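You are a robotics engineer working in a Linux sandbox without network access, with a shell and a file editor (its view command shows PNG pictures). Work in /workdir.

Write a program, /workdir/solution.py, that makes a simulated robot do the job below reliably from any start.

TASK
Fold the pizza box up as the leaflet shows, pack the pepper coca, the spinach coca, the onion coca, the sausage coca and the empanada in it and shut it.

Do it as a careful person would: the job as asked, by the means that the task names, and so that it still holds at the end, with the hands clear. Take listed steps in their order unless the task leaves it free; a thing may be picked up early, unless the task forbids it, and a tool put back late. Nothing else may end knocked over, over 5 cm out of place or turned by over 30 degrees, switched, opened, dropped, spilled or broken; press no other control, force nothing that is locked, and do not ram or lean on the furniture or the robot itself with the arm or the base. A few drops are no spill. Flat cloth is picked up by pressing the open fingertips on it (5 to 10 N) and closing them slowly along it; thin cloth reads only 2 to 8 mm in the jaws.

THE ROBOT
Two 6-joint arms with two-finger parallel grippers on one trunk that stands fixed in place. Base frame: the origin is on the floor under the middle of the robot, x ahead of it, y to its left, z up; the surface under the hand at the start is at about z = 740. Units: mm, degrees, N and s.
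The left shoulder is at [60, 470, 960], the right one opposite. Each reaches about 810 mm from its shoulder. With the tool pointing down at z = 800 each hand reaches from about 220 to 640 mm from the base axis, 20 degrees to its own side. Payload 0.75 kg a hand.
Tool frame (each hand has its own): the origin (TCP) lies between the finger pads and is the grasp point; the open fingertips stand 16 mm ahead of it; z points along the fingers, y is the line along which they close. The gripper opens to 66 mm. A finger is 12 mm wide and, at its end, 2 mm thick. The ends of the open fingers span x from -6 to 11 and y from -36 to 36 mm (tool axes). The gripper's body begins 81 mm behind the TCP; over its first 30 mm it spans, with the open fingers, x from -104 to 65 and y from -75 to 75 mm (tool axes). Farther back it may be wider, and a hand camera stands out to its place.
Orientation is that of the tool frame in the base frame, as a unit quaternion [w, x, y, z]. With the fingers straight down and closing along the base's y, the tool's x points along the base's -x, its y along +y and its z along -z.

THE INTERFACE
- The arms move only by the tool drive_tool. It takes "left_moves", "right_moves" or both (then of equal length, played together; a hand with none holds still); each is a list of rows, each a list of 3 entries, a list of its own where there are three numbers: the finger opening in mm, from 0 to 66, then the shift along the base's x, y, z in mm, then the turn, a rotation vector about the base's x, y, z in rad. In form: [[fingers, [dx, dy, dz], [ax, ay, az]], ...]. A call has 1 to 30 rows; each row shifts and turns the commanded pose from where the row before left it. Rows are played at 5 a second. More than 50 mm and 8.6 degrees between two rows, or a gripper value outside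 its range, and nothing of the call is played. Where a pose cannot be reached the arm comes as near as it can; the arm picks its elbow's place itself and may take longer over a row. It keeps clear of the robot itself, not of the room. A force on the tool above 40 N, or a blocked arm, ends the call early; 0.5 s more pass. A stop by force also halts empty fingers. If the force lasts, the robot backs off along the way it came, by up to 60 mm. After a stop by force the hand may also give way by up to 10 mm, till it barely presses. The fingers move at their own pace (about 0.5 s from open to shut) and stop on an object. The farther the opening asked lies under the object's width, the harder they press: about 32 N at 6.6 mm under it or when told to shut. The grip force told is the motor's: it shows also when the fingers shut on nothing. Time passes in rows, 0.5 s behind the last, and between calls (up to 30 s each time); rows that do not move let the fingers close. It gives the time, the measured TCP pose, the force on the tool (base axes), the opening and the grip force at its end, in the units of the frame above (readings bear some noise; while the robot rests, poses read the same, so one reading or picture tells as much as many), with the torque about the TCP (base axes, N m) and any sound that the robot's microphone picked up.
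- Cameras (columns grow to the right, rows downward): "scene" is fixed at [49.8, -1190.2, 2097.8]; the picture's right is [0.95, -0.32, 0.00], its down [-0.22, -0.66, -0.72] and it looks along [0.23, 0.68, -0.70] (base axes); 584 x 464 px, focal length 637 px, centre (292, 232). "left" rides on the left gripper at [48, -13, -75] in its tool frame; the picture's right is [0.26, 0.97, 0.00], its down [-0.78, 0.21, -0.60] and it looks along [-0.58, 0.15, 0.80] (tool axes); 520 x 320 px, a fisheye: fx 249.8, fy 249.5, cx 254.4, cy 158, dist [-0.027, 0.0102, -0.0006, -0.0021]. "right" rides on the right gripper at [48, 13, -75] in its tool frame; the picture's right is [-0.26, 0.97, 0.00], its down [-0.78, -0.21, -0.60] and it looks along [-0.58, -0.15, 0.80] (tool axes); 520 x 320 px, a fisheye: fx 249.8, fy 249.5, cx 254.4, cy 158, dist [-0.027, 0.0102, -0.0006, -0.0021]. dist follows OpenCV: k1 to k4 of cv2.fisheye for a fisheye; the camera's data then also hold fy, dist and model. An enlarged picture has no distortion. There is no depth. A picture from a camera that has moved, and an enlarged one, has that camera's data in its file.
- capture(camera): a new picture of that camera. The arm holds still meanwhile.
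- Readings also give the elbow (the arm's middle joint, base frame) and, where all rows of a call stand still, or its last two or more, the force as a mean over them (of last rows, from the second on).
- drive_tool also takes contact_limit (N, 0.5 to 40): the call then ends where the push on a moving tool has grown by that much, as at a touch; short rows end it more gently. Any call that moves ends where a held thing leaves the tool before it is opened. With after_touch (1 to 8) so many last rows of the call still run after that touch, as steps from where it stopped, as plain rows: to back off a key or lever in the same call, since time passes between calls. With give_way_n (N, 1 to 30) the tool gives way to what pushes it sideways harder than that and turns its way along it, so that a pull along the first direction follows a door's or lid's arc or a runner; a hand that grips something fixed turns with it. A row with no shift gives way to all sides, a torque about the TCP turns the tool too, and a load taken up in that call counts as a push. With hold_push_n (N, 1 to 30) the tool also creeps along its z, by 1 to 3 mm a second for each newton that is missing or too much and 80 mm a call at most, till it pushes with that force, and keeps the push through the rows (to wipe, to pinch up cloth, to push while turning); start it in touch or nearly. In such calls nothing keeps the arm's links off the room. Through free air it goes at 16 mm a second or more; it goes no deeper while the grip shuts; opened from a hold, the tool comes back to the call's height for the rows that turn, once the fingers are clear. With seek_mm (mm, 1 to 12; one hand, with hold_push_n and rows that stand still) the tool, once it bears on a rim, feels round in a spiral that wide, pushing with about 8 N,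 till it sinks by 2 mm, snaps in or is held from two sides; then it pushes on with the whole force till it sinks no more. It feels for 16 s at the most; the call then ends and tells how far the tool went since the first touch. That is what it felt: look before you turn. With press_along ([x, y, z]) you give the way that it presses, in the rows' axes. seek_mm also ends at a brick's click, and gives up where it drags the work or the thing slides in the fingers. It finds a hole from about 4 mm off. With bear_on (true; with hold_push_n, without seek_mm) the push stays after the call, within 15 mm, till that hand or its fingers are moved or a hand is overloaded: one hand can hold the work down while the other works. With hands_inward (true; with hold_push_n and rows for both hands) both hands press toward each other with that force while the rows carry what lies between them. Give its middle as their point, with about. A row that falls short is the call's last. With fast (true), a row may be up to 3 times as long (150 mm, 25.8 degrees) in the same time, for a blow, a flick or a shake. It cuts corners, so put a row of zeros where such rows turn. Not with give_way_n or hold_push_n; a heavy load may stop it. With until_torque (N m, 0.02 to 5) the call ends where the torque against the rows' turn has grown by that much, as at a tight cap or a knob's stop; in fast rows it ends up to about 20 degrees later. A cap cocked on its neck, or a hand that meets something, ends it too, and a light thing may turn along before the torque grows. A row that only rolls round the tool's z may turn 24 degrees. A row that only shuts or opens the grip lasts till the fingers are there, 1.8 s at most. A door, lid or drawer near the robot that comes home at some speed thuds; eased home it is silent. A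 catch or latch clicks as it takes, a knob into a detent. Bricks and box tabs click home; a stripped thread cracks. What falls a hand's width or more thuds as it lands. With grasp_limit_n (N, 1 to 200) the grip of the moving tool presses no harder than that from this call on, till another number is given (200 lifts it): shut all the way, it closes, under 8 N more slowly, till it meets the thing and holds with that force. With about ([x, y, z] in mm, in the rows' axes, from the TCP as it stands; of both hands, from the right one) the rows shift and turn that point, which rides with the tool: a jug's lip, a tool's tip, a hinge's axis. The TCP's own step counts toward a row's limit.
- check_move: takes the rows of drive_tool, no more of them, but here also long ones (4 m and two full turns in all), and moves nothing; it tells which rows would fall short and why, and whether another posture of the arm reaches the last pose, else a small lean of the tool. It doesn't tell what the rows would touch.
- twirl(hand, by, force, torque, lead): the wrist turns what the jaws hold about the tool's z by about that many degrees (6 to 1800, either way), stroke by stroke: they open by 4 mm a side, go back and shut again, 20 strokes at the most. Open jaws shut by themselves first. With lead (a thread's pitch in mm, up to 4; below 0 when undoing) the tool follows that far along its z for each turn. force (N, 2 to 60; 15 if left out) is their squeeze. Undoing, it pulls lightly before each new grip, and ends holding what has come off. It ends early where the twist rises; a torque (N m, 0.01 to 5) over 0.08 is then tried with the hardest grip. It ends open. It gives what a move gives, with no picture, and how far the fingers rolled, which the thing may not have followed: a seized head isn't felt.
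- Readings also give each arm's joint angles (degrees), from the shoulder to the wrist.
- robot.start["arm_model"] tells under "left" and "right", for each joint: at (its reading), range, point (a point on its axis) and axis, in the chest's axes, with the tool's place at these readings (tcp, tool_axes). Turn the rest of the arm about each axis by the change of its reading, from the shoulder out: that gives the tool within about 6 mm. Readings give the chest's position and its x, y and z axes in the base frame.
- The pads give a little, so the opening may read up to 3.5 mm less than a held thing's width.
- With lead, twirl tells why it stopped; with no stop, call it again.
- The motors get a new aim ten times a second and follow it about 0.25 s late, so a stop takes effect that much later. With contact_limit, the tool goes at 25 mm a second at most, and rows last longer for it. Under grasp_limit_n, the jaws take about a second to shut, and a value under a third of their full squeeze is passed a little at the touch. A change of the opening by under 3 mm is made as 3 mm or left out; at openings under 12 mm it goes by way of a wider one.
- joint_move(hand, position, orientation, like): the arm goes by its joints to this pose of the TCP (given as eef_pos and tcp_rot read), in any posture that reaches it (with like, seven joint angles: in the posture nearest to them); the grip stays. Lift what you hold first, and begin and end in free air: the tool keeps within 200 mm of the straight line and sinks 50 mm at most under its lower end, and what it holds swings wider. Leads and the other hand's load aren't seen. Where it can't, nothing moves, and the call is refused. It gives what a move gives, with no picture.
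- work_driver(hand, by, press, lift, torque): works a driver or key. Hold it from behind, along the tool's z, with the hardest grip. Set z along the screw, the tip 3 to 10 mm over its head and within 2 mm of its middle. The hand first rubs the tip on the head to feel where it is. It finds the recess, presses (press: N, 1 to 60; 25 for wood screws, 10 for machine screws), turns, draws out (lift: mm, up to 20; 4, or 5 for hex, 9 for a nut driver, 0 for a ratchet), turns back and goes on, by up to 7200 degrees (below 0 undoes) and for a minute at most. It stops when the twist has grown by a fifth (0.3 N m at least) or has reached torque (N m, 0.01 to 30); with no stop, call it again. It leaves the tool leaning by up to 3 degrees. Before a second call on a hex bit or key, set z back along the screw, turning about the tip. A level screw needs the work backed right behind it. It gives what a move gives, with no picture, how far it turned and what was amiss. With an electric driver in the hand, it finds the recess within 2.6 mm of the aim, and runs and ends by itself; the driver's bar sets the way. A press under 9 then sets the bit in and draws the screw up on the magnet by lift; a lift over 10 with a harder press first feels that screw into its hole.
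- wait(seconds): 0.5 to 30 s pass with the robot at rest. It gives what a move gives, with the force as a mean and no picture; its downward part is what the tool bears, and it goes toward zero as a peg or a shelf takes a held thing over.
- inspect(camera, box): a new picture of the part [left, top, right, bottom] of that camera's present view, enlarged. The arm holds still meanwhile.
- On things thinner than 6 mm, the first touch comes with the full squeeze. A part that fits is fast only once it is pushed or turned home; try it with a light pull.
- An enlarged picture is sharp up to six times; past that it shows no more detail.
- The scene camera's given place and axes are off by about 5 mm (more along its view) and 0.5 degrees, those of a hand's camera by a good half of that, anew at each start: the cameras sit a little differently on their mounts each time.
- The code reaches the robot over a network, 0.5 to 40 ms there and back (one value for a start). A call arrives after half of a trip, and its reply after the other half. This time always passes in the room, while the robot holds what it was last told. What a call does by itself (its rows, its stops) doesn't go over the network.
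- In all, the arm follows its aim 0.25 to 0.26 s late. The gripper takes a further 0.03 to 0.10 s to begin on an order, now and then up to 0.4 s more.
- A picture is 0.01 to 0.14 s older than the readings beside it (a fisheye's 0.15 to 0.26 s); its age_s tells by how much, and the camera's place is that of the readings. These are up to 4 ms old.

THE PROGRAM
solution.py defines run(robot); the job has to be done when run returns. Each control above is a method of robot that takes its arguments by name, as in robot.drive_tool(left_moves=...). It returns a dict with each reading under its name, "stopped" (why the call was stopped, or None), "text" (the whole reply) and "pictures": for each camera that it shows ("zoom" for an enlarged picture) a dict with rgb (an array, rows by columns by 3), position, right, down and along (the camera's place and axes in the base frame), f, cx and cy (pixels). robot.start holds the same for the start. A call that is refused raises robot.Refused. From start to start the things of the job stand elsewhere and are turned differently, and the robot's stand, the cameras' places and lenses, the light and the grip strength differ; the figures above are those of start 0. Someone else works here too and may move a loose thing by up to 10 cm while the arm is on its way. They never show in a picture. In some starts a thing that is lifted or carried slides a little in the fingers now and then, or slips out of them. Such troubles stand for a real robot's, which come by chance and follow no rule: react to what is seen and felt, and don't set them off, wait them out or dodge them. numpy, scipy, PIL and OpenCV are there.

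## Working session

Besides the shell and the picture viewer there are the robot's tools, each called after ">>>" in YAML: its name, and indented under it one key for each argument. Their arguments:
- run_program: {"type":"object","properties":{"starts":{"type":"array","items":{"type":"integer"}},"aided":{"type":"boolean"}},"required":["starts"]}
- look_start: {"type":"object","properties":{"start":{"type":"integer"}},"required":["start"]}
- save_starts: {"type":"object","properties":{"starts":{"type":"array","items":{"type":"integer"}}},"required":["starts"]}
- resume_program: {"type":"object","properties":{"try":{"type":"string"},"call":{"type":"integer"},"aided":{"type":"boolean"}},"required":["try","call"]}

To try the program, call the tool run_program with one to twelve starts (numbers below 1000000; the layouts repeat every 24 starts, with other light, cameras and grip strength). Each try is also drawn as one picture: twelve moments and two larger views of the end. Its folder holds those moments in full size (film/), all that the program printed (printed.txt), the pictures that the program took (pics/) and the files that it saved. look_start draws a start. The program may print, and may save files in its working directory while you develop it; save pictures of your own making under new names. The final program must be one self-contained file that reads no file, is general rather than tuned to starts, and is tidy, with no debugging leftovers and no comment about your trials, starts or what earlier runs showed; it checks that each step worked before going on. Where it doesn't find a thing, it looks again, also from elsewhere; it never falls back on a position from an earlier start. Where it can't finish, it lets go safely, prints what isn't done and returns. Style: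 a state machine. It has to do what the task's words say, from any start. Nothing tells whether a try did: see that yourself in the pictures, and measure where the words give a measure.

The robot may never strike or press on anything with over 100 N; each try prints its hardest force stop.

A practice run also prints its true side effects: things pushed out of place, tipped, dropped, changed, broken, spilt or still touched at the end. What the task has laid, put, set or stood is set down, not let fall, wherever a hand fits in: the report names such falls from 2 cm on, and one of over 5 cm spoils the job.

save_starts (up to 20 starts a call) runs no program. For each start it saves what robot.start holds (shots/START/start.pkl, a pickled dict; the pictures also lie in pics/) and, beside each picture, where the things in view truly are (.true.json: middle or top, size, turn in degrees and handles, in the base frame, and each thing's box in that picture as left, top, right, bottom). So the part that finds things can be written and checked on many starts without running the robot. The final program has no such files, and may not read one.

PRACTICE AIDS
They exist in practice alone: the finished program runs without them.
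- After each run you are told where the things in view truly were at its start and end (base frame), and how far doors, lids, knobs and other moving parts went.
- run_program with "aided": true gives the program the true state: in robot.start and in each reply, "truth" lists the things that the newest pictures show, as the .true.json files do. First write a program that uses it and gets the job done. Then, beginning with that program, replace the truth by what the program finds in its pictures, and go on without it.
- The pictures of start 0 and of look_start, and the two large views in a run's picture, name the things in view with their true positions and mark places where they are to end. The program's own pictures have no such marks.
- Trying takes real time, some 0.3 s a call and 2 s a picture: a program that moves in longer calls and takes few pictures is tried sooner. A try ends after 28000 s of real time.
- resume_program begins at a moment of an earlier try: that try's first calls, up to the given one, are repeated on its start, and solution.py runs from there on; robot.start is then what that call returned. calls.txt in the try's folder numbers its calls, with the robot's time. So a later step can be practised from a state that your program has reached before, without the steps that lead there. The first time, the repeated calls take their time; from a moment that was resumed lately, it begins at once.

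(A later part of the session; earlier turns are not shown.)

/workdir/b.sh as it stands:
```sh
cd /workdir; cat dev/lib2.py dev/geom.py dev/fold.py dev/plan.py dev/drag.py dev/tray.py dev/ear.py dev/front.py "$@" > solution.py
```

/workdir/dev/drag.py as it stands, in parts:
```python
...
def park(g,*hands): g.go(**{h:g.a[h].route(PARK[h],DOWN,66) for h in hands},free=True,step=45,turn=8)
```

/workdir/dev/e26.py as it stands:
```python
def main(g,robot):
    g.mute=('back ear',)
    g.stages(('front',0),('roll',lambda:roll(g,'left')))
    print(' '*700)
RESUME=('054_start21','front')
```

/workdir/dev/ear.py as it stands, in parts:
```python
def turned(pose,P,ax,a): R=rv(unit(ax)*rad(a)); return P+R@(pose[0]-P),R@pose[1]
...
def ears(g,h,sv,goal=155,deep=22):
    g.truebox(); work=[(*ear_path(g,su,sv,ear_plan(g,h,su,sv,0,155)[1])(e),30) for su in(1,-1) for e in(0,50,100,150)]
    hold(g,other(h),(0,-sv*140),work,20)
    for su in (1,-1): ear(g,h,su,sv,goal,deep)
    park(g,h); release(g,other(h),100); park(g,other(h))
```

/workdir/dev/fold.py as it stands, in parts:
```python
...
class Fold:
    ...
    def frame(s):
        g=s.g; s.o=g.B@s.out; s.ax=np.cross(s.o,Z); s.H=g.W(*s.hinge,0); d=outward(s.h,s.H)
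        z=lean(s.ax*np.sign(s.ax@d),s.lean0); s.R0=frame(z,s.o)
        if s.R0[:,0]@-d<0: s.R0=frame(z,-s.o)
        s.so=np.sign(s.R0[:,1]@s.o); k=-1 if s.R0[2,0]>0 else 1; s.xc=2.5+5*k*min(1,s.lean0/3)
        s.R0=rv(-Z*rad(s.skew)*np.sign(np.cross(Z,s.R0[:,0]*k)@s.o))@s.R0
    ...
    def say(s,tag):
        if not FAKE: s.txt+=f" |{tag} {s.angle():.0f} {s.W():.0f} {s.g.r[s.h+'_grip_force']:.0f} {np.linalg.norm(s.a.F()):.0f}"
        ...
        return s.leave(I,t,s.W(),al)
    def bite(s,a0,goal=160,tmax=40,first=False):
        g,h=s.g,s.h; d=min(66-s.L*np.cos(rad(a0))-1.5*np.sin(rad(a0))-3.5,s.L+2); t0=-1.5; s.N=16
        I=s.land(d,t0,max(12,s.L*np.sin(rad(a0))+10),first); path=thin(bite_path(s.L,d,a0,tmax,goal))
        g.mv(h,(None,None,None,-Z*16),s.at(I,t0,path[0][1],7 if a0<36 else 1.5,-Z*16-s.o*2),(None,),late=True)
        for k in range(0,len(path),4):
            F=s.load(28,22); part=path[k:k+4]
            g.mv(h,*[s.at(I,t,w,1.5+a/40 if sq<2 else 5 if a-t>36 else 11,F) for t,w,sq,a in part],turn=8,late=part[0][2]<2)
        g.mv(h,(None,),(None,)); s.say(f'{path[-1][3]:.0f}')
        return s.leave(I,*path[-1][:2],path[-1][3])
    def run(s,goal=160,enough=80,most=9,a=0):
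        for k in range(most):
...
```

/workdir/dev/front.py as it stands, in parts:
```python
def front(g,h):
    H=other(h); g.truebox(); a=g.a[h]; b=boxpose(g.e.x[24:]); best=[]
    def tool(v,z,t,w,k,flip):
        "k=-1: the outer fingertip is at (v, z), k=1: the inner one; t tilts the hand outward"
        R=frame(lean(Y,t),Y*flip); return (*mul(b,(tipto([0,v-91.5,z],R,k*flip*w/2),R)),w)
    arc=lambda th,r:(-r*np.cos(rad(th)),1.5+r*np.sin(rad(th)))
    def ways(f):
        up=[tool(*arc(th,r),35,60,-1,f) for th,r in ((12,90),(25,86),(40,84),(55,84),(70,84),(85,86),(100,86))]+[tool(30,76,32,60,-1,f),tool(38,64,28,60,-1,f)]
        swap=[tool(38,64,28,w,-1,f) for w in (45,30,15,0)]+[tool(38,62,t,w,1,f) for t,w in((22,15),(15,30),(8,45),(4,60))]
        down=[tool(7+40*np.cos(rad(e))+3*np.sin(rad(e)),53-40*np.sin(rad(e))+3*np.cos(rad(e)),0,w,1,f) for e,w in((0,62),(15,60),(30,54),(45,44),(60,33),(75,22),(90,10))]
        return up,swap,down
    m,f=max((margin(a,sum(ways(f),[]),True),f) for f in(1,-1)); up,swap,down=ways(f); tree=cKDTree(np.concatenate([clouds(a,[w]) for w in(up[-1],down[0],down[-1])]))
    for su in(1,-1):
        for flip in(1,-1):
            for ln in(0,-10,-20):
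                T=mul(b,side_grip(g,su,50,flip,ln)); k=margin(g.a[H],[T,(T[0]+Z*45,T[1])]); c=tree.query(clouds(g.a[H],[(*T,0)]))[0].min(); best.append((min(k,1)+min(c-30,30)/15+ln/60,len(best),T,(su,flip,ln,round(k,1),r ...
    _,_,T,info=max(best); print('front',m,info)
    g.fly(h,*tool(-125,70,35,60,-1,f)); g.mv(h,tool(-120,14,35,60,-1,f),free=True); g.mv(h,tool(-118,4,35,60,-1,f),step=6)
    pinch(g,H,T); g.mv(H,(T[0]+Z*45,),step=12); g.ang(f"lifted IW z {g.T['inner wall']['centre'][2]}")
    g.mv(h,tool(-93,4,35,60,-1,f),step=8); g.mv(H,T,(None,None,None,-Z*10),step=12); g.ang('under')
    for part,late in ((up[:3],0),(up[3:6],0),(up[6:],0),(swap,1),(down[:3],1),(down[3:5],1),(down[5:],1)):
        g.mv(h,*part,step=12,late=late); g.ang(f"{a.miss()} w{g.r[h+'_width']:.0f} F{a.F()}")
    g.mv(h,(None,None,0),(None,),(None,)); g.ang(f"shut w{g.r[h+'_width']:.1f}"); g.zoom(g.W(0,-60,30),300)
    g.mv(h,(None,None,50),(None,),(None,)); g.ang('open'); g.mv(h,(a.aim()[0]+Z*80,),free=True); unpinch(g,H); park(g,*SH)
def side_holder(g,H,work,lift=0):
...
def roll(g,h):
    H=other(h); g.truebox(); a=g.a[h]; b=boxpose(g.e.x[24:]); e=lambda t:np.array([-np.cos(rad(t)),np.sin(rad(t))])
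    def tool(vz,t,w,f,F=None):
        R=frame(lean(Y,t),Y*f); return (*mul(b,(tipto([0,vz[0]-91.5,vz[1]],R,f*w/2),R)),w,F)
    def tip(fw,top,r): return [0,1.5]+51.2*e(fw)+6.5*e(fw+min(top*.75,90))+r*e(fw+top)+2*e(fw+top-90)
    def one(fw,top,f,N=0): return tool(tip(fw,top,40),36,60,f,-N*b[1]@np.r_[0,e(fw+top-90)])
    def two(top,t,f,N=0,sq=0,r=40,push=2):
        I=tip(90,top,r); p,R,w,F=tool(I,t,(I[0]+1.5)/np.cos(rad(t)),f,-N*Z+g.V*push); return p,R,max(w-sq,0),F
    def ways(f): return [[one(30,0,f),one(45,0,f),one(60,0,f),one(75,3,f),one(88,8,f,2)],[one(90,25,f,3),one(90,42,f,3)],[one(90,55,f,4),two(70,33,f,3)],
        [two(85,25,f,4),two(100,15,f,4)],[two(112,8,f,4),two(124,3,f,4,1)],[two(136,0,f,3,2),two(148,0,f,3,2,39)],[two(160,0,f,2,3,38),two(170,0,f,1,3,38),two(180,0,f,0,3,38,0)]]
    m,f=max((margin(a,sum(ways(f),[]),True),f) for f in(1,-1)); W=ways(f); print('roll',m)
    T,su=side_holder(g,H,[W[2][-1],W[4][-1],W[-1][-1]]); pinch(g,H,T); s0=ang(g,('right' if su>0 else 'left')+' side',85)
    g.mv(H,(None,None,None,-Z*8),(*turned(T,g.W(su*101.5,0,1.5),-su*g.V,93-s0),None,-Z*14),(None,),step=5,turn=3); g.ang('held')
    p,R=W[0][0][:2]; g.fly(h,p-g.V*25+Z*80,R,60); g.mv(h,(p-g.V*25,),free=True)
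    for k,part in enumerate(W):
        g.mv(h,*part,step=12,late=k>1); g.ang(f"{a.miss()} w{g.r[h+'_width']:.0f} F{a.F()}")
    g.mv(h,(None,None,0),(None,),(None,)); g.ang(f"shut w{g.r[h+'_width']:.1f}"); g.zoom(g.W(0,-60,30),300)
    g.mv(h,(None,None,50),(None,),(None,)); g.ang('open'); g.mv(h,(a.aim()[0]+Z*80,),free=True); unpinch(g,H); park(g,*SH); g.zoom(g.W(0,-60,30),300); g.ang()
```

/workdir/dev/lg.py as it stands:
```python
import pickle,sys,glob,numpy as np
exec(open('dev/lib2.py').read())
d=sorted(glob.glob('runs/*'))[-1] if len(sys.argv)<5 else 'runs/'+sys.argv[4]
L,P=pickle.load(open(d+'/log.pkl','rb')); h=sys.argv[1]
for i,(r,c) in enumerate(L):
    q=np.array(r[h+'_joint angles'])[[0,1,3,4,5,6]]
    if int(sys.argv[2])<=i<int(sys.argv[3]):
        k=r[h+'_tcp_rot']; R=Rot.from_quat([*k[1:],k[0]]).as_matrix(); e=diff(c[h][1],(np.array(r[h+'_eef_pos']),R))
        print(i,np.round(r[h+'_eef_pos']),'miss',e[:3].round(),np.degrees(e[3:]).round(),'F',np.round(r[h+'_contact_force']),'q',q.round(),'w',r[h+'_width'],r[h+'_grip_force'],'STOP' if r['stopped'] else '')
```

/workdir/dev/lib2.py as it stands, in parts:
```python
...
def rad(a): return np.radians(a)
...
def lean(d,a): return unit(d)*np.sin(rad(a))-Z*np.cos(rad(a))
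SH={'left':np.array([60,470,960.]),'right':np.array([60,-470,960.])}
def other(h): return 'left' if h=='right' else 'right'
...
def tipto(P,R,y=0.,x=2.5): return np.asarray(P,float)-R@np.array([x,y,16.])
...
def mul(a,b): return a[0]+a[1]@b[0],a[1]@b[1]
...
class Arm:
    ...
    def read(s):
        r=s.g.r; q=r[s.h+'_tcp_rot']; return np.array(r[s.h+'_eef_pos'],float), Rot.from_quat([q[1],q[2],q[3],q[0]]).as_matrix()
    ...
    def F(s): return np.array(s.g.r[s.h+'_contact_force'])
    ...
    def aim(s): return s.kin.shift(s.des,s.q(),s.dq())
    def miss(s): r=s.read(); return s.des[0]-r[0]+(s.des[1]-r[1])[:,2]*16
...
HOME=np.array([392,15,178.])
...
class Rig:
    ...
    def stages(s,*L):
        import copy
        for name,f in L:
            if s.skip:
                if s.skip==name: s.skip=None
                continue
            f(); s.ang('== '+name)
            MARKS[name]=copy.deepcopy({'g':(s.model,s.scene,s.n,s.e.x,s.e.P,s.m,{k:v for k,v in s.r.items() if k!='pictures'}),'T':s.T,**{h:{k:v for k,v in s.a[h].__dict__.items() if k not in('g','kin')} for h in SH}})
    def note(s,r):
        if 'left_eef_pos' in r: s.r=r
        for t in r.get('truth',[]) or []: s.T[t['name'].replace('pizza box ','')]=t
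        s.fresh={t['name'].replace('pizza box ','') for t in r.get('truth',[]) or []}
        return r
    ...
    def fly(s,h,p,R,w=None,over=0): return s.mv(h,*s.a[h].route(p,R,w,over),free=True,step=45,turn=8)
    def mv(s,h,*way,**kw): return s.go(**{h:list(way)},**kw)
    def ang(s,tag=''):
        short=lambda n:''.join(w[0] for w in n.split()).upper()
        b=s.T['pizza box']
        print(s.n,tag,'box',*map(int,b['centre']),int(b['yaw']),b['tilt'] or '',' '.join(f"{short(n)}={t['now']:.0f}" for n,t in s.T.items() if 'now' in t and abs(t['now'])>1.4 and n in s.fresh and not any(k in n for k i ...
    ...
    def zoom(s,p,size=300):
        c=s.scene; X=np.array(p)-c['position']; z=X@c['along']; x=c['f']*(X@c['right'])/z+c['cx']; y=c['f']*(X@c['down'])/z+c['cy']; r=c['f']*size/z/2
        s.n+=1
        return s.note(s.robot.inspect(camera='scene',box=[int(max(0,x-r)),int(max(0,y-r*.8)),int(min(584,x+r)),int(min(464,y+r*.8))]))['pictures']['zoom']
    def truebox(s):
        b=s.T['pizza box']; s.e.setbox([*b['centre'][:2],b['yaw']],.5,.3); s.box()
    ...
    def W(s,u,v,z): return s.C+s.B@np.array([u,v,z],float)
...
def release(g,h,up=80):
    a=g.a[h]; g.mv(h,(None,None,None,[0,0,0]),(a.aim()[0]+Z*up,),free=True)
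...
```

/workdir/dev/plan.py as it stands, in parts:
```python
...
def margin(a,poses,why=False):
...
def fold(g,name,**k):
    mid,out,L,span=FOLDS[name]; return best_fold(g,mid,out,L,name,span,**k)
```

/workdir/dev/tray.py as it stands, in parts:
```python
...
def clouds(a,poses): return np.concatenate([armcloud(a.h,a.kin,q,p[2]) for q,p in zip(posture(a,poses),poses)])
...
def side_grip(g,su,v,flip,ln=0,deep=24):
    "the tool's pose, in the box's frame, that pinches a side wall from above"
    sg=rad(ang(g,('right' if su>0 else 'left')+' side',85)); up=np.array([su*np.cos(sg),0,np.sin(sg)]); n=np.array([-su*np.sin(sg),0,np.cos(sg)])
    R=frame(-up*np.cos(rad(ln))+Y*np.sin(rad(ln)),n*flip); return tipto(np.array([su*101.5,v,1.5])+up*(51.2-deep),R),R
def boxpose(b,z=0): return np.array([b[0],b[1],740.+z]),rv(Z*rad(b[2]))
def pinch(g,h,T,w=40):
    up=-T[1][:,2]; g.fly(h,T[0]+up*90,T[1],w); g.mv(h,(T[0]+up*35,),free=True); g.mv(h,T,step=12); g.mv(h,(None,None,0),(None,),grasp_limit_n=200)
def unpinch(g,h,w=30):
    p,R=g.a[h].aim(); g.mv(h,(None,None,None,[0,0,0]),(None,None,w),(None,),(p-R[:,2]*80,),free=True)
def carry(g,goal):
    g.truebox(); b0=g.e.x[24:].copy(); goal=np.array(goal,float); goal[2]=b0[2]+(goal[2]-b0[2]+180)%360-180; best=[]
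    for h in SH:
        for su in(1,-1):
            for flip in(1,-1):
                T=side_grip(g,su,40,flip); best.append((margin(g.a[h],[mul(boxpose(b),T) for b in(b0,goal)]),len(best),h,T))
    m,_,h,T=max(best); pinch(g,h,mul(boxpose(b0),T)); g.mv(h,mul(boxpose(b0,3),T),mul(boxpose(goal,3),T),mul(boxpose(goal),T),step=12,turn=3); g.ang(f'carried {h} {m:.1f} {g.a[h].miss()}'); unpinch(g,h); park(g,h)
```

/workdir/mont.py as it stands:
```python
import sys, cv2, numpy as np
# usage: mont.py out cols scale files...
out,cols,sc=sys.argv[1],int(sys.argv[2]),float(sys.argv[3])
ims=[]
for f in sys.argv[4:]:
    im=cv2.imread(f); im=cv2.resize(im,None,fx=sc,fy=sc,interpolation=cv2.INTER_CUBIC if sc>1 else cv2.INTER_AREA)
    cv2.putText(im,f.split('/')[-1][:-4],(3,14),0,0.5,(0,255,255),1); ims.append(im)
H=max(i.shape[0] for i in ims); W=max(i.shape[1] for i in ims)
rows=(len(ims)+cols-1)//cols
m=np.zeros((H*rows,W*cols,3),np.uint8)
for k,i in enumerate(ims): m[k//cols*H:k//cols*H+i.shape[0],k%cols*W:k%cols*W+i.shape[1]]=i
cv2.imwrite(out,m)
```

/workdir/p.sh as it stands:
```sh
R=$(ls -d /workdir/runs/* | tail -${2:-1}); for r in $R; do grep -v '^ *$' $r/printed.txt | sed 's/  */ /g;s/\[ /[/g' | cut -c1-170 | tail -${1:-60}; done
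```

```bash
cd /workdir; sh p.sh
```

```text
roll (np.float64(2.0605029587125454), 'sing')
holder (-1, -1, -20, np.float64(2.4), 69)
329 held box 371 -14 741 -177 FW=47 WT=4 RS=78 LFE=88 LS=92
332 [-0.4 0.1 1.3] w60 F[-3.1 4.6 1.8] box 370 -14 741 -176 RFE=88 FW=86 WT=5 IW=2 RS=78 LFE=90 LS=92
333 [-0.1 -1.4 2. ] w60 F[-3.7 7.5 5.5] box 370 -15 741 -176 RFE=94 FW=90 WT=23 IW=13 RS=78 LFE=90 LS=92
334 [-0.2 -2.2 1.6] w52 F[-3.1 5.4 7.4] box 370 -15 741 -176 RFE=96 FW=91 WT=35 IW=35 RS=79 LFE=90 LS=92
335 [-1.3 -0.4 1.6] w49 F[-1.4 3.5 4.6] box 370 -15 741 -176 RFE=94 FW=90 WT=34 IW=74 RS=82 LFE=90 LS=92
336 [0.2 4. -1.8] w42 F[-1.7 2.1 7.4] box 370 -15 741 -176 RFE=92 FW=90 WT=33 IW=94 RS=83 LFE=90 LS=92
337 [0.2 6.5 -6. ] w33 F[0.6 0.4 18.1] box 370 -15 741 -176 RFE=90 FW=89 WT=33 IW=108 RS=84 LFE=90 LS=92
338 [-0.2 11.8 -10.4] w22 F[3.8 -10. 7. ] box 370 -15 741 -176 RFE=90 FW=89 WT=39 IW=115 RS=86 LFE=90 LS=92
339 shut w9.7 box 370 -15 741 -176 RFE=90 FW=91 WT=52 IW=124 RS=87 LFE=90 LS=92
341 open box 370 -15 741 -176 RFE=89 FW=88 WT=40 IW=109 RS=87 LFE=90 LS=92
345 box 368 -13 742 -176 WT=23 IW=65
345 == roll box 368 -13 742 -176 WT=23 IW=65
```

```bash
cd /workdir; ls runs/057_start21/pics runs/057_start21/film; python3 dev/lg.py left 0 30; grep -v '^ *$' runs/054_start21/printed.txt | sed 's/  */ /g' | tail -22 | cut -c1-150; python3 mont.py /tmp/m.png 2 1 runs/057_start21/pics/*zoom.png
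```

```text
runs/057_start21/film:
00_541s.png
01_541s.png
02_541s.png
03_570s.png
04_570s.png
05_570s.png
06_570s.png
07_570s.png
08_570s.png
09_581s.png
10_581s.png
11_581s.png

runs/057_start21/pics:
397_zoom.json
397_zoom.png
402_zoom.json
402_zoom.png
0 [296. 373. 969.] miss [ 1. -0.  0.] [ 0. -0.  0.] F [ 4. -1.  0.] q [ 19. -16. 125.   4.  72.  19.] w 65.8 0.0 
1 [296. 373. 969.] miss [ 1. -0.  0.] [ 0. -0.  0.] F [ 3. -0. -0.] q [ 19. -16. 125.   4.  72.  19.] w 65.8 0.1 
2 [295. 373. 969.] miss [ 1. -0.  0.] [ 0. -0.  0.] F [ 3. -1. -0.] q [ 19. -16. 125.   4.  72.  19.] w 65.8 0.0 
3 [295. 373. 969.] miss [ 1. -0.  0.] [-0. -0. -0.] F [ 3. -1. -1.] q [ 19. -16. 125.   4.  72.  19.] w 65.8 0.1 
4 [295. 373. 969.] miss [ 1. -0.  0.] [-0. -0. -0.] F [ 3. -2. -0.] q [ 19. -17. 125.   4.  72.  19.] w 65.8 0.1 
5 [362. 228. 866.] miss [ 2. -2.  3.] [-0. -0. -0.] F [0. 0. 1.] q [ 22.  11. 127.  58.  40. -17.] w 59.8 0.0 
6 [364. 228. 787.] miss [ 1. -1.  1.] [-0. -0. -0.] F [-1.  1.  3.] q [ 22.  24. 128.  76.  34. -39.] w 59.8 0.1 
7 [370. 116. 836.] miss [-0.  0.  1.] [ 0. -0. -1.] F [-3.  5.  2.] q [ 37.  24. 113.  61.  32.  -6.] w 59.6 0.1 
8 [372.  90. 826.] miss [ 0. -1.  2.] [ 0.  0. -1.] F [-4.  8.  6.] q [ 40.  27. 109.  61.  30.  -4.] w 59.6 0.1 
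9 [372.  75. 812.] miss [-0. -2.  2.] [-0.  0. -0.] F [-3.  5.  7.] q [ 43.  31. 104.  52.  30.   6.] w 52.2 0.6 
10 [371.  68. 798.] miss [-1. -0.  2.] [ 0.  0. -1.] F [-1.  4.  5.] q [48. 36. 90. 16. 43. 43.] w 49.0 0.8 
11 [368.  64. 789.] miss [ 0.  4. -2.] [ 1.  0. -0.] F [-2.  2.  7.] q [51. 42. 79.  5. 57. 54.] w 41.6 1.1 
12 [367.  66. 783.] miss [ 0.  6. -6.] [1. 1. 0.] F [ 1.  0. 18.] q [52. 43. 78.  3. 59. 55.] w 32.7 17.5 
13 [367.  71. 781.] miss [  0.  11. -10.] [1. 1. 1.] F [  4. -10.   7.] q [52. 42. 80.  2. 57. 55.] w 22.5 18.5 
14 [367.  77. 779.] miss [ 0.  6. -8.] [1. 1. 1.] F [ 0. -5.  5.] q [51. 42. 81.  2. 57. 54.] w 9.7 18.4 
15 [368.  78. 778.] miss [-1.  4. -8.] [1. 1. 1.] F [ 0. -2.  2.] q [51. 42. 81.  2. 57. 54.] w 49.9 1.1 
16 [369.  86. 843.] miss [-3. -3.  8.] [-1.  0.  0.] F [-0. -2. -4.] q [50. 36. 78.  2. 68. 54.] w 49.5 0.0 
17 [369.  85. 845.] miss [-0.  0. -1.] [ 0.  0. -0.] F [ 0. -1. -3.] q [50. 36. 78.  2. 68. 54.] w 49.5 0.0 
18 [296. 373. 973.] miss [  1.   5. -12.] [ 2.  0. -0.] F [ 4. -2.  0.] q [ 19. -17. 125.   4.  72.  19.] w 66.0 0.1 
250 == fix box 364 16 741 180 RFE=67.5
hold (0, -60, 45, 4.1, 63)
263 right front ear 3.5platform |80 78 s83 w2 m2 |115 115 s82 w2 m2 |158 157 s83 w2 m3 box 364 16 741 180 RBE=78.8 RFE=83.5 LBE=79.5 FW=0.6 RS=82.7
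273 left front ear 1.5shoulder |40 40 s85 w2 m1 |80 79 s86 w2 m2 |115 114 s86 w2 m3 |158 157 s86 w2 m3 box 364 17 741 180 RBE=78.7 LBE=79.5 FW=0.6 LFE
276 == fears2 box 364 16 742 180 RFE=83.5
hold (0, 60, -45, 4.1, 63)
289 right back ear 2.8platform |80 80 s83 w2 m2 |115 114 s83 w2 m2 |168 162 s83 w2 m3 box 364 16 741 180 RBE=87.2 RFE=83.4 WT=1.1 RS=82.7 LFE=81.3 LS=
298 left back ear -6.3reach |80 80 s84 w2 m3 |115 115 s85 w2 m4 |168 162 s82 w3 m24 box 365 16 741 -180 RBE=87.2 RFE=83.2 LBE=88.1 WT=2.1 LFE=81.1 LS=
301 == bears2 box 366 16 742 -180 RFE=83.2 WT=1.3
front (np.float64(2.540832224864996), 'sing') (-1, -1, -20, np.float64(2.3), 70)
309 lifted IW z 760.0 box 370 16 762 180 9 BW=-0.6 RFE=83.2 LBE=88.1 WT=1.3 LFE=81.1 LS=74.1
311 under box 368 15 741 -180 RFE=83.2 LBE=88.1 FW=3.7 WT=1.9 IW=1.6 LFE=81.1 LS=83.9
312 [-3.1 -6.2 7.1] w60 F[-0.6 3.4 -4.9] box 368 14 741 -180 RFE=83.2 LBE=88.0 FW=26.8 WT=9.9 IW=8.7 LFE=81.1 LS=83.7
313 [-3.3 -6.4 5.8] w60 F[-4.9 5.5 0.9] box 367 14 742 -179 RFE=86.4 LBE=88.0 FW=74.7 WT=6.3 IW=5.2 RS=81.5 LFE=87.1 LS=83.8
314 [-14.6 -12.2 -1.3] w61 F[-6.6 14.7 12.3] box 367 0 741 -176 RFE=141.9 LBE=88.0 FW=96.6 WT=15.2 IW=7.0 RS=80.0 LFE=148.3 LS=81.0
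315 [-1.6 -3.7 4.5] w60 F[-5. 5.6 0.5] box 367 -4 741 -174 RFE=83.5 LBE=88.0 FW=60.4 WT=3.4 IW=1.0 RS=78.2 LFE=82.7 LS=80.6
316 [-0.5 -4.5 6.5] w54 F[-0.5 1.9 2.6] box 368 -4 741 -174 RFE=83.4 LBE=88.0 FW=66.1 WT=4.6 IW=2.2 RS=78.2 LFE=84.3 LS=80.9
317 [-2.4 -2.7 4.4] w33 F[ 0.1 -0.1 2. ] box 368 -4 741 -175 RFE=84.4 LBE=88.0 FW=70.5 WT=4.7 IW=2.3 RS=78.1 LFE=85.4 LS=81.0
318 [-4.7 4.1 -4.3] w11 F[ 3.4 -4.8 3.2] box 368 -3 741 -175 RFE=84.7 LBE=87.9 FW=71.7 WT=8.7 IW=4.2 RS=78.1 LFE=85.7 LS=81.2
319 shut w3.0 box 366 2 741 -176 RFE=87.6 LBE=87.9 FW=82.5 WT=2.0 IW=-0.7 RS=78.1 LFE=88.1 LS=82.0
321 open box 366 2 741 -176 RFE=83.7 LBE=87.9 FW=68.3 WT=3.4 IW=0.9 RS=78.1 LFE=85.3 LS=82.1
324 == front box 368 -10 742 -177 RBE=86.8 WT=3.5 IW=1.4
```

View /tmp/m.png

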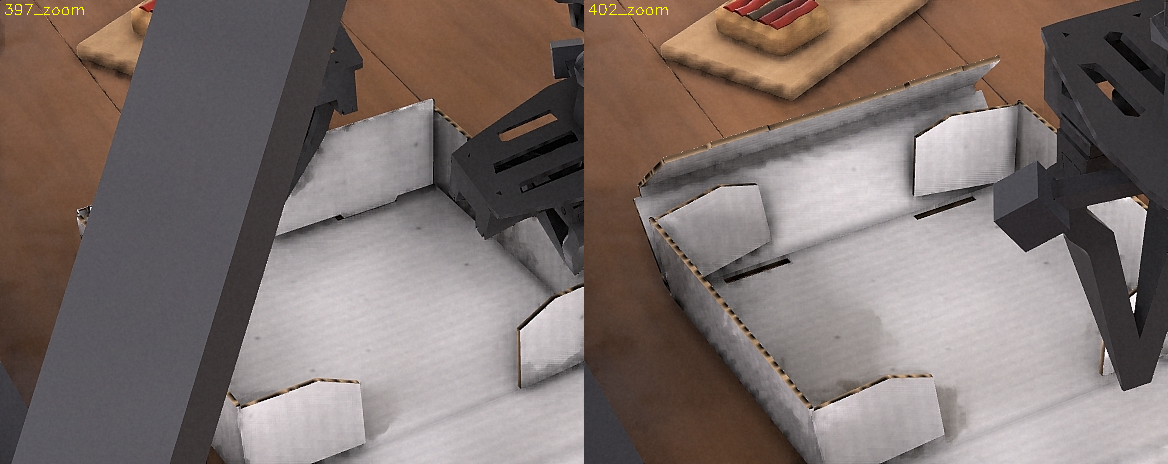

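```bash
cd /workdir
python3 - <<'E'
s=open('dev/front.py').read()
s=s.replace("[two(85,25,f,4),two(100,15,f,4)],[two(112,8,f,4),two(124,3,f,4,1)]","[two(85,25,f,4),two(90,22,f,5,0,30),two(90,22,f,8,0,20),two(90,22,f,14,0,10)],[two(92,22,f,22,0,10),(None,)],[two(96,20,f,14,0,20),two(100,17,f,9,0,30),two(104,14,f,6)],[two(112,8,f,4),two(124,3,f,4,1)]")
s=s.replace("min(top*.75,90)","min(top*.9,90)").replace("w{g.r[h+'_width']:.0f} F{a.F()}\")\n    g.mv(h,(None,None,0),(None,),(None,)); g.ang(f\"shut w{g.r[h+'_width']:.1f}\"); g.zoom(g.W(0,-60,30),300)\n    g.mv(h,(None,None,50),(None,),(None,)); g.ang('open'); g.mv(h,(a.aim()[0]+Z*80,),free=True); unpinch(g,H); park(g,*SH); g.zoom","w{g.r[h+'_width']:.0f} G{g.r[h+'_grip_force']:.0f} F{a.F()}\")\n    g.mv(h,(None,None,0),(None,),(None,)); g.ang(f\"shut w{g.r[h+'_width']:.1f}\"); g.zoom(g.W(0,-60,30),300)\n    g.mv(h,(None,None,50),(None,),(None,)); g.ang('open'); g.mv(h,(a.aim()[0]+Z*80,),free=True); unpinch(g,H); park(g,*SH); g.zoom")
s=s.replace("def ways(f): return [[one(30","def ways(f): return [[one(30").replace("m,f=max((margin(a,sum(ways(f),[]),True),f) for f in(1,-1)); W=ways(f)","m,f=max((margin(a,[w for w in sum(ways(f),[]) if len(w)>1],True),f) for f in(1,-1)); W=ways(f)").replace("[W[2][-1],W[4][-1],W[-1][-1]]","[W[2][-1],W[6][-1],W[-1][-1]]")
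open('dev/front.py','w').write(s)
E
sh b.sh dev/e26.py
```

```text
(no output)
```

>>> resume_program:
  try: "054_start21"
  call: 324
  aided: true

```text
start 21: the program ran to its end; ended at 584 s after 23 calls; force stops 0; side effects: none; picture: runs/058_start21/film.png
truly, at the start (base frame, mm): pizza box middle [376.0, 18.0, 741.0], turned 171.0 degrees; pepper coca middle [400.0, 286.0, 760.0], turned -65.0 degrees; pizza box inside top [376.0, 17.0, 743.0], turned 171.0 degrees; spinach coca middle [473.0, 328.0, 760.0], turned -66.0 degrees; onion coca middle [547.0, 371.0, 760.0], turned -56.0 degrees; sausage coca middle [445.0, -457.0, 760.0], turned 99.0 degrees; empanada middle [361.0, -470.0, 760.0], turned 102.0 degrees; pizza box back wall middle [359.0, -98.0, 741.0], turned to -0.0 degrees (shut 90.0, open 0.0); pizza box lid middle [342.0, -208.0, 741.0], turned to 0.0 degrees (shut 90.0, open 0.0); pizza box right back ear middle [233.0, -78.0, 741.0], turned to 0.0 degrees (shut 90.0, open 0.0); pizza box right lid wing middle [226.0, -194.0, 741.0], turned to 0.0 degrees (shut 90.0, open 0.0); pizza box right front ear middle [268.0, 153.0, 741.0], turned to -0.0 degrees (shut 90.0, open 0.0); pizza box left back ear middle [485.0, -116.0, 741.0], turned to 0.0 degrees (shut 90.0, open 0.0); pizza box left lid wing middle [458.0, -229.0, 741.0], turned to 0.0 degrees (shut 90.0, open 0.0); pizza box front wall middle [394.0, 134.0, 741.0], turned to -0.0 degrees (shut 90.0, open 0.0); pizza box wall top middle [398.0, 163.0, 741.0], turned to -0.0 degrees (shut 90.0, open 0.0)
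truly, at the end (base frame, mm): pizza box middle [368.0, -12.0, 742.0], turned -176.0 degrees; pepper coca middle [405.0, 288.0, 760.0], turned -64.0 degrees; pizza box inside top [368.0, -14.0, 743.0], turned -176.0 degrees; spinach coca middle [477.0, 331.0, 760.0], turned -66.0 degrees; onion coca middle [550.0, 374.0, 760.0], turned -56.0 degrees; sausage coca middle [445.0, -457.0, 760.0], turned 99.0 degrees; empanada middle [361.0, -470.0, 760.0], turned 102.0 degrees; pizza box lid flap middle [388.0, -348.0, 742.0], turned to 0.3 degrees (shut 90.0, open 0.0); serving board middle [403.0, -463.0, 745.0], turned 99.0 degrees; pizza box right lid wing middle [265.0, -252.0, 742.0], turned to 0.3 degrees (shut 90.0, open 0.0); pizza box lid middle [382.0, -241.0, 741.0], turned to 0.0 degrees (shut 90.0, open 0.0); serving board middle [478.0, 332.0, 745.0], turned -59.0 degrees; pizza box wall top middle [360.0, 114.0, 783.0], turned to 22.9 degrees (shut 90.0, open 0.0); pizza box inner wall middle [361.0, 96.0, 804.0], turned to 64.9 degrees (shut 90.0, open 0.0); pizza box left lid wing middle [499.0, -237.0, 742.0], turned to 0.3 degrees (shut 90.0, open 0.0); pizza box right back ear middle [297.0, -107.0, 770.0], turned to 86.7 degrees (shut 90.0, open 0.0)
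truly, parts that move: pizza box back wall turns from 90 (shut) to 0 (open) degrees: -0 at the start, -0 to 0.1 on the way, -0 at the end; pizza box lid turns from 90 (shut) to 0 (open) degrees: 0 at the start, 0 to 0 on the way, 0 at the end; pizza box right back ear turns from 90 (shut) to 0 (open) degrees: 0 at the start, 0 to 86.8 on the way, 86.7 at the end; pizza box right lid wing turns from 90 (shut) to 0 (open) degrees: 0 at the start, 0 to 0.4 on the way, 0.3 at the end; pizza box right front ear turns from 90 (shut) to 0 (open) degrees: -0 at the start, -0 to 96 on the way, 83.5 at the end; pizza box left back ear turns from 90 (shut) to 0 (open) degrees: 0 at the start, 0 to 87.9 on the way, 87.8 at the end; pizza box left lid wing turns from 90 (shut) to 0 (open) degrees: 0 at the start, 0 to 0.3 on the way, 0.3 at the end; pizza box front wall turns from 90 (shut) to 0 (open) degrees: -0 at the start, -0 to 90.6 on the way, 49 at the end
W=91 WT=52 IW=124 RS=87 LFE=90 LS=92
343 open box 369 -15 741 -177  RFE=90 FW=89 WT=40 IW=111 RS=87 LFE=90 LS=92
347  box 368 -12 742 -176  WT=23 IW=65
347 == roll box 368 -12 742 -176  WT=23 IW=65
```

```bash
cd /workdir; sh p.sh
```

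```text
roll (np.float64(2.0530452654283327), 'sing')
holder (-1, -1, -20, np.float64(2.4), 69)
329 held box 370 -14 741 -177 FW=47 WT=3 RS=78 LFE=88 LS=92
332 [0.4 -0.3 1.2] w60 G0 F[-3.2 4.6 2. ] box 370 -14 741 -176 RFE=88 FW=86 WT=5 IW=2 RS=78 LFE=90 LS=92
333 [-0.4 -2. 2. ] w59 G0 F[-3.7 7. 4.1] box 369 -15 741 -176 RFE=94 FW=90 WT=24 IW=13 RS=78 LFE=90 LS=92
334 [-0.6 -3.2 1.2] w53 G0 F[-3. 5.7 7.4] box 369 -15 741 -176 RFE=96 FW=91 WT=35 IW=36 RS=79 LFE=90 LS=92
335 [2.4 2.7 0.3] w21 G5 F[7.3 -9.4 8.2] box 369 -15 741 -176 RFE=89 FW=85 WT=32 IW=78 RS=82 LFE=90 LS=92
336 [2.3 1. 0.6] w23 G8 F[4.1 -8.7 18.1] box 369 -15 741 -176 RFE=88 FW=85 WT=33 IW=80 RS=83 LFE=90 LS=92
337 [6.4 -0.8 7. ] w49 G0 F[-4.3 4. 5.5] box 369 -15 741 -176 RFE=89 FW=88 WT=32 IW=92 RS=84 LFE=90 LS=92
338 [5.6 4.4 3. ] w41 G1 F[-3.1 2.5 4.3] box 369 -15 741 -176 RFE=89 FW=88 WT=32 IW=100 RS=84 LFE=90 LS=92
339 [5.5 6.6 -3.2] w32 G17 F[-4.7 4.3 13.3] box 369 -15 741 -176 RFE=90 FW=89 WT=34 IW=110 RS=85 LFE=90 LS=92
340 [4.8 11.4 -7.9] w21 G18 F[0.4 -7.3 3.4] box 369 -15 741 -177 RFE=90 FW=89 WT=42 IW=116 RS=86 LFE=90 LS=92
341 shut w10.1 box 369 -15 741 -177 RFE=90 FW=91 WT=52 IW=124 RS=87 LFE=90 LS=92
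343 open box 369 -15 741 -177 RFE=90 FW=89 WT=40 IW=111 RS=87 LFE=90 LS=92
347 box 368 -12 742 -176 WT=23 IW=65
347 == roll box 368 -12 742 -176 WT=23 IW=65
```

```bash
cd /workdir
for r in 050 051; do grep -v '^ *$' runs/${r}_start21/printed.txt | sed 's/  */ /g' | cut -c1-170; done
```

```text
left side right 12 1.3
42 d11 N34 | a3 w58 g17 F36 N34 | a11 w58 g22 F34 | a17 w54 g17 F34 | a3 w43 g0 F34 r3 389 15 176
57 d11 N34 | a6 w58 g17 F35 N31 | a14 w53 g13 F30 | a18 w48 g6 F30 | a3 w42 g0 F29 r3 385 17 175
72 d11 N32 | a7 w58 g16 F33 N32 | a14 w54 g15 F33 | a20 w54 g15 F32 | a27 w54 g14 F34 | a33 w49 g10 F35 | a40 w48 g13 F35 r16 390 18 173
81 d13 |66 a55 w46 g5 F22 r28 387 19 174
91 d17 |78 a68 w47 g3 F18 |124 a70 w40 g19 F33 r63 388 20 173
100 d38 |153 a142 w18 g8 F19 r77 381 20 173
109 d49 |153 a145 w23 g7 F19 r82 378 22 173
111 == far box 378 22 741 173 
right side left 6 1.7
!! 123 left stopped in row 3 (left hand): the force on the tool passed its limit a []
d11 N20 | a2 w53 g9 F24 N30 | a10 w53 g21 F32 | a17 w52 g20 F35
!! 135 left stopped in row 4 (left hand): the force on the tool passed its limit a []
d11 N26 | a6 w50 g1 F27 N32 | a14 w49 g22 F31 | a21 w49 g21 F36
!! 146 left stopped in row 4 (left hand): the force on the tool passed its limit a []
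d11 N20 | a8 w51 g1 F26 N30 | a17 w50 g22 F33 | a24 w49 g19 F36
156 d11 |56 a44 w49 g9 F38 r18 389 -2 168
165 d13 |68 a59 w46 g9 F38 r30 390 -6 167
!! 173 left stopped in row 3 (left hand): the held thing left the tool; the comman []
d17 |86 a92 w40 g0 F31 |126 a135 w11 g4 F38
!! 179 left None ['row 8 (row 8: joint 2 at its end (1 is at the shoulder); short by 6.0 mm and 4.0 degrees)']
d46
!! 180 left stopped in row 2 (left hand): the force on the tool passed its limit a []
left side right 12 1.3
43 d11 | 5 59 21 36 | 9 57 15 28 | 12 52 13 29 | 15 48 22 33 | 19 48 21 32 | 23 48 21 31 | 27 48 21 30 | 33 48 21 34 r10 380 14 171
54 d12 |60 48 48 5 31 r23 383 19 171
65 d15 |75 65 45 7 32 r35 387 20 171
78 d20 |125 128 14 0 30 r71 389 19 171
91 d44 |153 148 21 8 23 r85 385 20 171
93 == far box 385 20 741 171 
right side left 6 1.2
!! 106 left row 1 (left hand): the force on the tool passed its limit a
d11 | 2 54 6 24 | 7 53 19 28 | 11 53 18 30 | 15 53 18 32 | 18 53 18 33
!! 117 left row 1 (left hand): the force on the tool passed its limit a
d11 | 6 53 5 26 | 10 53 19 26 | 15 52 18 33 | 18 52 17 32
134 d11 | 6 53 4 24 | 11 50 13 29 | 15 49 22 31 | 19 49 21 35 | 23 49 21 34 | 27 49 21 35 | 32 48 18 33 | 38 48 22 35 r14 383 -1 168
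!! 141 left row 2 (left hand): the held thing left the tool; the comman
d12
155 d16 |125 130 10 3 24 r72 394 -8 166
!! short 163 left end (1 is at the shoulder); short by 7.0 mm and 1.0 degrees)
168 d45 |154 135 18 3 17 r76 407 -13 162
!! short 174 left end (1 is at the shoulder); short by 8.0 mm and 4.0 degrees)
!! short 175 left end (1 is at the shoulder); short by 3.0 mm and 0.0 degrees)
!! short 176 left end (1 is at the shoulder); short by 8.0 mm and 1.0 degrees)
181 d48 |154 144 22 8 24 r82 407 -14 162
183 == near box 407 -14 741 162 RFE=-3.3 LBE=-11.3
```

```bash
cd /workdir; cat > dev/front.py <<'E'
def side_holder(g,H,work,lift=0,v=50):
    b=boxpose(g.e.x[24:]); tree=cKDTree(np.concatenate([clouds(g.a[other(H)],[w[:3]]) for w in work])); best=[]
    for su in(1,-1):
        for flip in(1,-1):
            for ln in(0,-10,-20):
                T=mul(b,side_grip(g,su,v,flip,ln*np.sign(v))); k=margin(g.a[H],[T,(T[0]+Z*lift,T[1])]); c=tree.query(clouds(g.a[H],[(*T,0)]))[0].min()
                best.append((min(k,1)+min(c-30,30)/15+ln/60,len(best),T,su,(su,flip,ln,round(k,1),round(c))))
    _,_,T,su,info=max(best); print('holder',info); return T,su
def front(g,h):
    H=other(h); g.truebox(); a=g.a[h]; e=lambda t:np.array([-np.cos(rad(t)),np.sin(rad(t))])
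    def tool(vz,t,w,f,F=None,k=1):
        R=frame(lean(Y,t),Y*f); return (*mul(boxpose(g.e.x[24:]),(tipto([0,vz[0]-91.5,vz[1]],R,k*f*w/2),R)),w,F)
    def tip(fw,top,r): return [0,1.5]+51.2*e(fw)+6.5*e(fw+min(top*.6,90))+r*e(fw+top)+2*e(fw+top-90)
    def under(vz,f): return tool(vz,35,60,f,k=-1)
    def up(f): return [under([0,1.5]+r*e(th),f) for th,r in ((12,90),(25,86),(40,84),(55,84),(70,84),(85,84),(70,84),(55,84),(42,84),(45,125))]
    def one(fw,top,f,N=0): return tool(tip(fw,top,40),36,60,f,-N*g.B@np.r_[0,e(fw+top-90)])
    def two(top,t,f,N=0,sq=0,r=40,push=2):
        I=tip(90,top,r); p,R,w,F=tool(I,t,(I[0]+1.5)/np.cos(rad(t)),f,-N*Z+g.V*push); return p,R,max(w-sq,0),F
    def ways(f): return [[one(30,0,f),one(45,0,f),one(60,0,f),one(75,3,f),one(88,8,f,2)],[one(90,25,f,3),one(90,42,f,3)],[one(90,55,f,4),two(70,33,f,3)],
        [two(85,25,f,4),two(100,15,f,4)],[two(112,8,f,4),two(124,3,f,4,1)],[two(136,0,f,3,2),two(148,0,f,3,2,39)],[two(160,0,f,2,3,38),two(170,0,f,1,3,38),two(180,0,f,0,3,38,0)]]
    m,f=max((margin(a,up(f)+sum(ways(f),[]),True),f) for f in(1,-1)); W=ways(f); print('roll',m)
    T,su=side_holder(g,H,[W[2][-1],W[4][-1],W[-1][-1]],45); s0=ang(g,('right' if su>0 else 'left')+' side',85)
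    g.fly(h,*under((-125,70),f)[:3]); g.mv(h,under((-120,14),f),free=True); g.mv(h,under((-118,4),f),step=6)
    pinch(g,H,T); g.mv(H,(T[0]+Z*45,),step=12); g.ang(f"lifted IW z {g.T['inner wall']['centre'][2]}")
    g.mv(h,under((-93,4),f),step=8); g.mv(H,T,(None,None,None,-Z*8),(*turned(T,g.W(su*101.5,0,1.5),-su*g.V,92-s0),None,-Z*14),step=12); g.ang('under'); g.truebox()
    g.mv(h,*up(f)[:6],step=12); g.ang('raised'); g.mv(h,*up(f)[6:],step=15); g.ang('back'); g.truebox(); W=ways(f)
    p,R=W[0][0][:2]; g.mv(h,(p-g.V*25+Z*60,R,60),(p-g.V*25,),free=True)
    for k,part in enumerate(W):
        g.mv(h,*part,step=12,late=k>1); g.ang(f"{a.miss()} w{g.r[h+'_width']:.0f} G{g.r[h+'_grip_force']:.0f} F{a.F()}")
    g.mv(h,(None,None,0),(None,),(None,)); g.ang(f"shut w{g.r[h+'_width']:.1f}")
    g.mv(h,(None,None,50),(None,),(None,)); g.ang('open'); g.mv(h,(a.aim()[0]+Z*80,),free=True); unpinch(g,H); park(g,*SH); g.zoom(g.W(0,-60,30),300); g.ang()
E
python3 - <<'E'
s=open('dev/fold.py').read()
s=s.replace("def bite(s,a0,goal=160,tmax=40,first=False):","def bite(s,a0,goal=160,tmax=40,first=False,hold=0):").replace("s.say(f'{path[-1][3]:.0f}')\n","s.say(f'{path[-1][3]:.0f}')\n        if hold: g.note(g.robot.wait(seconds=hold)); g.n+=1; s.say('held')\n")
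open('dev/fold.py','w').write(s)
E
cat > dev/e27.py <<'E'
def main(g,robot):
    HOME[:]=(372,10,180)
    def more(name):
        g.truebox(); k,m=fold(g,name); print(name,k.h,k.lean0,round(m,1)); a=g.T[name]['now']
        for i in range(2):
            a=k.bite(a,156,first=i==0,hold=30)
            if a>88.5: break
        release(g,k.h,50); park(g,k.h)
    g.stages(('near',0),('carry',lambda:carry(g,HOME)),('near2',lambda:more('right side')),('far2',lambda:more('left side')),('carry2',lambda:carry(g,(362,12,180))),
      ('fears',lambda:ears(g,'left',-1,158,18)),('bears',lambda:ears(g,'right',1,168,13)),('front',lambda:front(g,'left')))
    print(' '*700)
RESUME=('051_start21','near')
E
sh b.sh dev/e27.py
```

```text
(no output)
```

>>> resume_program:
  try: "051_start21"
  call: 183
  aided: true

```text
start 21: the program ran to its end; ended at 576 s after 124 calls; force stops 0; side effects: coca box front is still touched; coca box inner is still touched; coca box left side is still touched; picture: runs/059_start21/film.png
truly, at the start (base frame, mm): pizza box middle [376.0, 18.0, 741.0], turned 171.0 degrees; pepper coca middle [400.0, 286.0, 760.0], turned -65.0 degrees; pizza box inside top [376.0, 17.0, 743.0], turned 171.0 degrees; spinach coca middle [473.0, 328.0, 760.0], turned -66.0 degrees; onion coca middle [547.0, 371.0, 760.0], turned -56.0 degrees; sausage coca middle [445.0, -457.0, 760.0], turned 99.0 degrees; empanada middle [361.0, -470.0, 760.0], turned 102.0 degrees; pizza box back wall middle [359.0, -98.0, 741.0], turned to -0.0 degrees (shut 90.0, open 0.0); pizza box lid middle [342.0, -208.0, 741.0], turned to 0.0 degrees (shut 90.0, open 0.0); pizza box right back ear middle [233.0, -78.0, 741.0], turned to 0.0 degrees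 (shut 90.0, open 0.0); pizza box right lid wing middle [226.0, -194.0, 741.0], turned to 0.0 degrees (shut 90.0, open 0.0); pizza box right front ear middle [268.0, 153.0, 741.0], turned to -0.0 degrees (shut 90.0, open 0.0); pizza box left back ear middle [485.0, -116.0, 741.0], turned to 0.0 degrees (shut 90.0, open 0.0); pizza box left lid wing middle [458.0, -229.0, 741.0], turned to 0.0 degrees (shut 90.0, open 0.0); pizza box front wall middle [394.0, 134.0, 741.0], turned to -0.0 degrees (shut 90.0, open 0.0); pizza box wall top middle [398.0, 163.0, 741.0], turned to -0.0 degrees (shut 90.0, open 0.0)
truly, at the end (base frame, mm): pizza box middle [365.0, 3.0, 741.0], turned -177.0 degrees; pepper coca middle [404.0, 288.0, 760.0], turned -64.0 degrees; pizza box inside top [365.0, 1.0, 743.0], turned -177.0 degrees; sausage coca middle [445.0, -457.0, 760.0], turned 99.0 degrees; empanada middle [361.0, -470.0, 760.0], turned 102.0 degrees; pizza box inner wall middle [362.0, 78.0, 773.0], turned to 86.5 degrees (shut 90.0, open 0.0); pizza box front wall middle [361.0, 95.0, 767.0], turned to 88.1 degrees (shut 90.0, open 0.0); pizza box wall top middle [361.0, 92.0, 794.0], turned to 69.1 degrees (shut 90.0, open 0.0); pizza box left back ear middle [442.0, -85.0, 766.0], turned to 85.4 degrees (shut 90.0, open 0.0); pizza box left side middle [466.0, 7.0, 767.0], turned to 91.7 degrees (shut 90.0, open 0.0); pizza box left front ear middle [433.0, 94.0, 766.0], turned to 89.6 degrees (shut 90.0, open 0.0); pizza box right front ear middle [288.0, 88.0, 768.0], turned to 89.4 degrees (shut 90.0, open 0.0); pizza box back wall middle [371.0, -115.0, 742.0], turned to 0.1 degrees (shut 90.0, open 0.0); pizza box right side middle [263.0, -2.0, 767.0], turned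 to 88.0 degrees (shut 90.0, open 0.0); pizza box right back ear middle [295.0, -96.0, 768.0], turned to 75.7 degrees (shut 90.0, open 0.0); pizza box left lid wing middle [493.0, -225.0, 742.0], turned to 0.1 degrees (shut 90.0, open 0.0)
truly, parts that move: pizza box back wall turns from 90 (shut) to 0 (open) degrees: -0 at the start, -0.9 to 0.2 on the way, 0.1 at the end; pizza box lid turns from 90 (shut) to 0 (open) degrees: 0 at the start, -0.2 to 1.2 on the way, 0 at the end; pizza box right back ear turns from 90 (shut) to 0 (open) degrees: 0 at the start, -75.7 to 145.2 on the way, 75.7 at the end; pizza box right lid wing turns from 90 (shut) to 0 (open) degrees: 0 at the start, 0 to 0.3 on the way, 0.2 at the end; pizza box right front ear turns from 90 (shut) to 0 (open) degrees: -0 at the start, -75.7 to 97.8 on the way, 89.4 at the end; pizza box left back ear turns from 90 (shut) to 0 (open) degrees: 0 at the start, -72.1 to 163.5 on the way, 85.4 at the end; pizza box left lid wing turns from 90 (shut) to 0 (open) degrees: 0 at the start, 0 to 0.2 on the way, 0.1 at the end; pizza box front wall turns from 90 (shut) to 0 (open) degrees: -0 at the start, -1.6 to 90.6 on the way, 88.1 at the end
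 raised box 365 6 741 -178  RFE=83 LBE=86 FW=73 WT=7 IW=6 RS=71 LFE=89 LS=92
299 back box 365 6 741 -178  RFE=65 LBE=86 FW=32 LFE=89 LS=92
301 [-1.2  1.   1.8] w60 G0 F[-3.4  4.2  1.4] box 365 5 741 -178  RFE=89 LBE=86 FW=87 WT=5 IW=4 LFE=90 LS=92
302 [-1.  -0.4  2.7] w60 G0 F[-3.4  6.3  6.1] box 365 5 741 -178  RFE=95 LBE=86 FW=91 WT=28 IW=14 RS=77 LFE=90 LS=92
303 [-1.1 -0.8  4.4] w51 G0 F[-4.6  5.9  5.1] box 365 5 741 -178  RFE=98 LBE=86 FW=91 WT=58 IW=15 RS=83 LFE=90 LS=92
304 [-1.   1.   2.6] w48 G0 F[-2.   2.6  6. ] box 365 5 741 -178  RFE=95 LBE=86 FW=90 WT=68 IW=35 RS=86 LFE=90 LS=92
305 [-0.5  1.   2.8] w40 G3 F[-3.5  5.8  6.1] box 365 5 741 -178  RFE=93 LBE=86 FW=90 WT=69 IW=60 RS=87 LFE=90 LS=92
306 [1.2 1.4 3. ] w28 G3 F[1.  1.6 6.4] box 365 4 741 -178  RFE=91 LBE=86 FW=90 WT=71 IW=83 RS=88 LFE=90 LS=92
!! 307 left row 1 (left hand): the held thing left the tool; the comman
```

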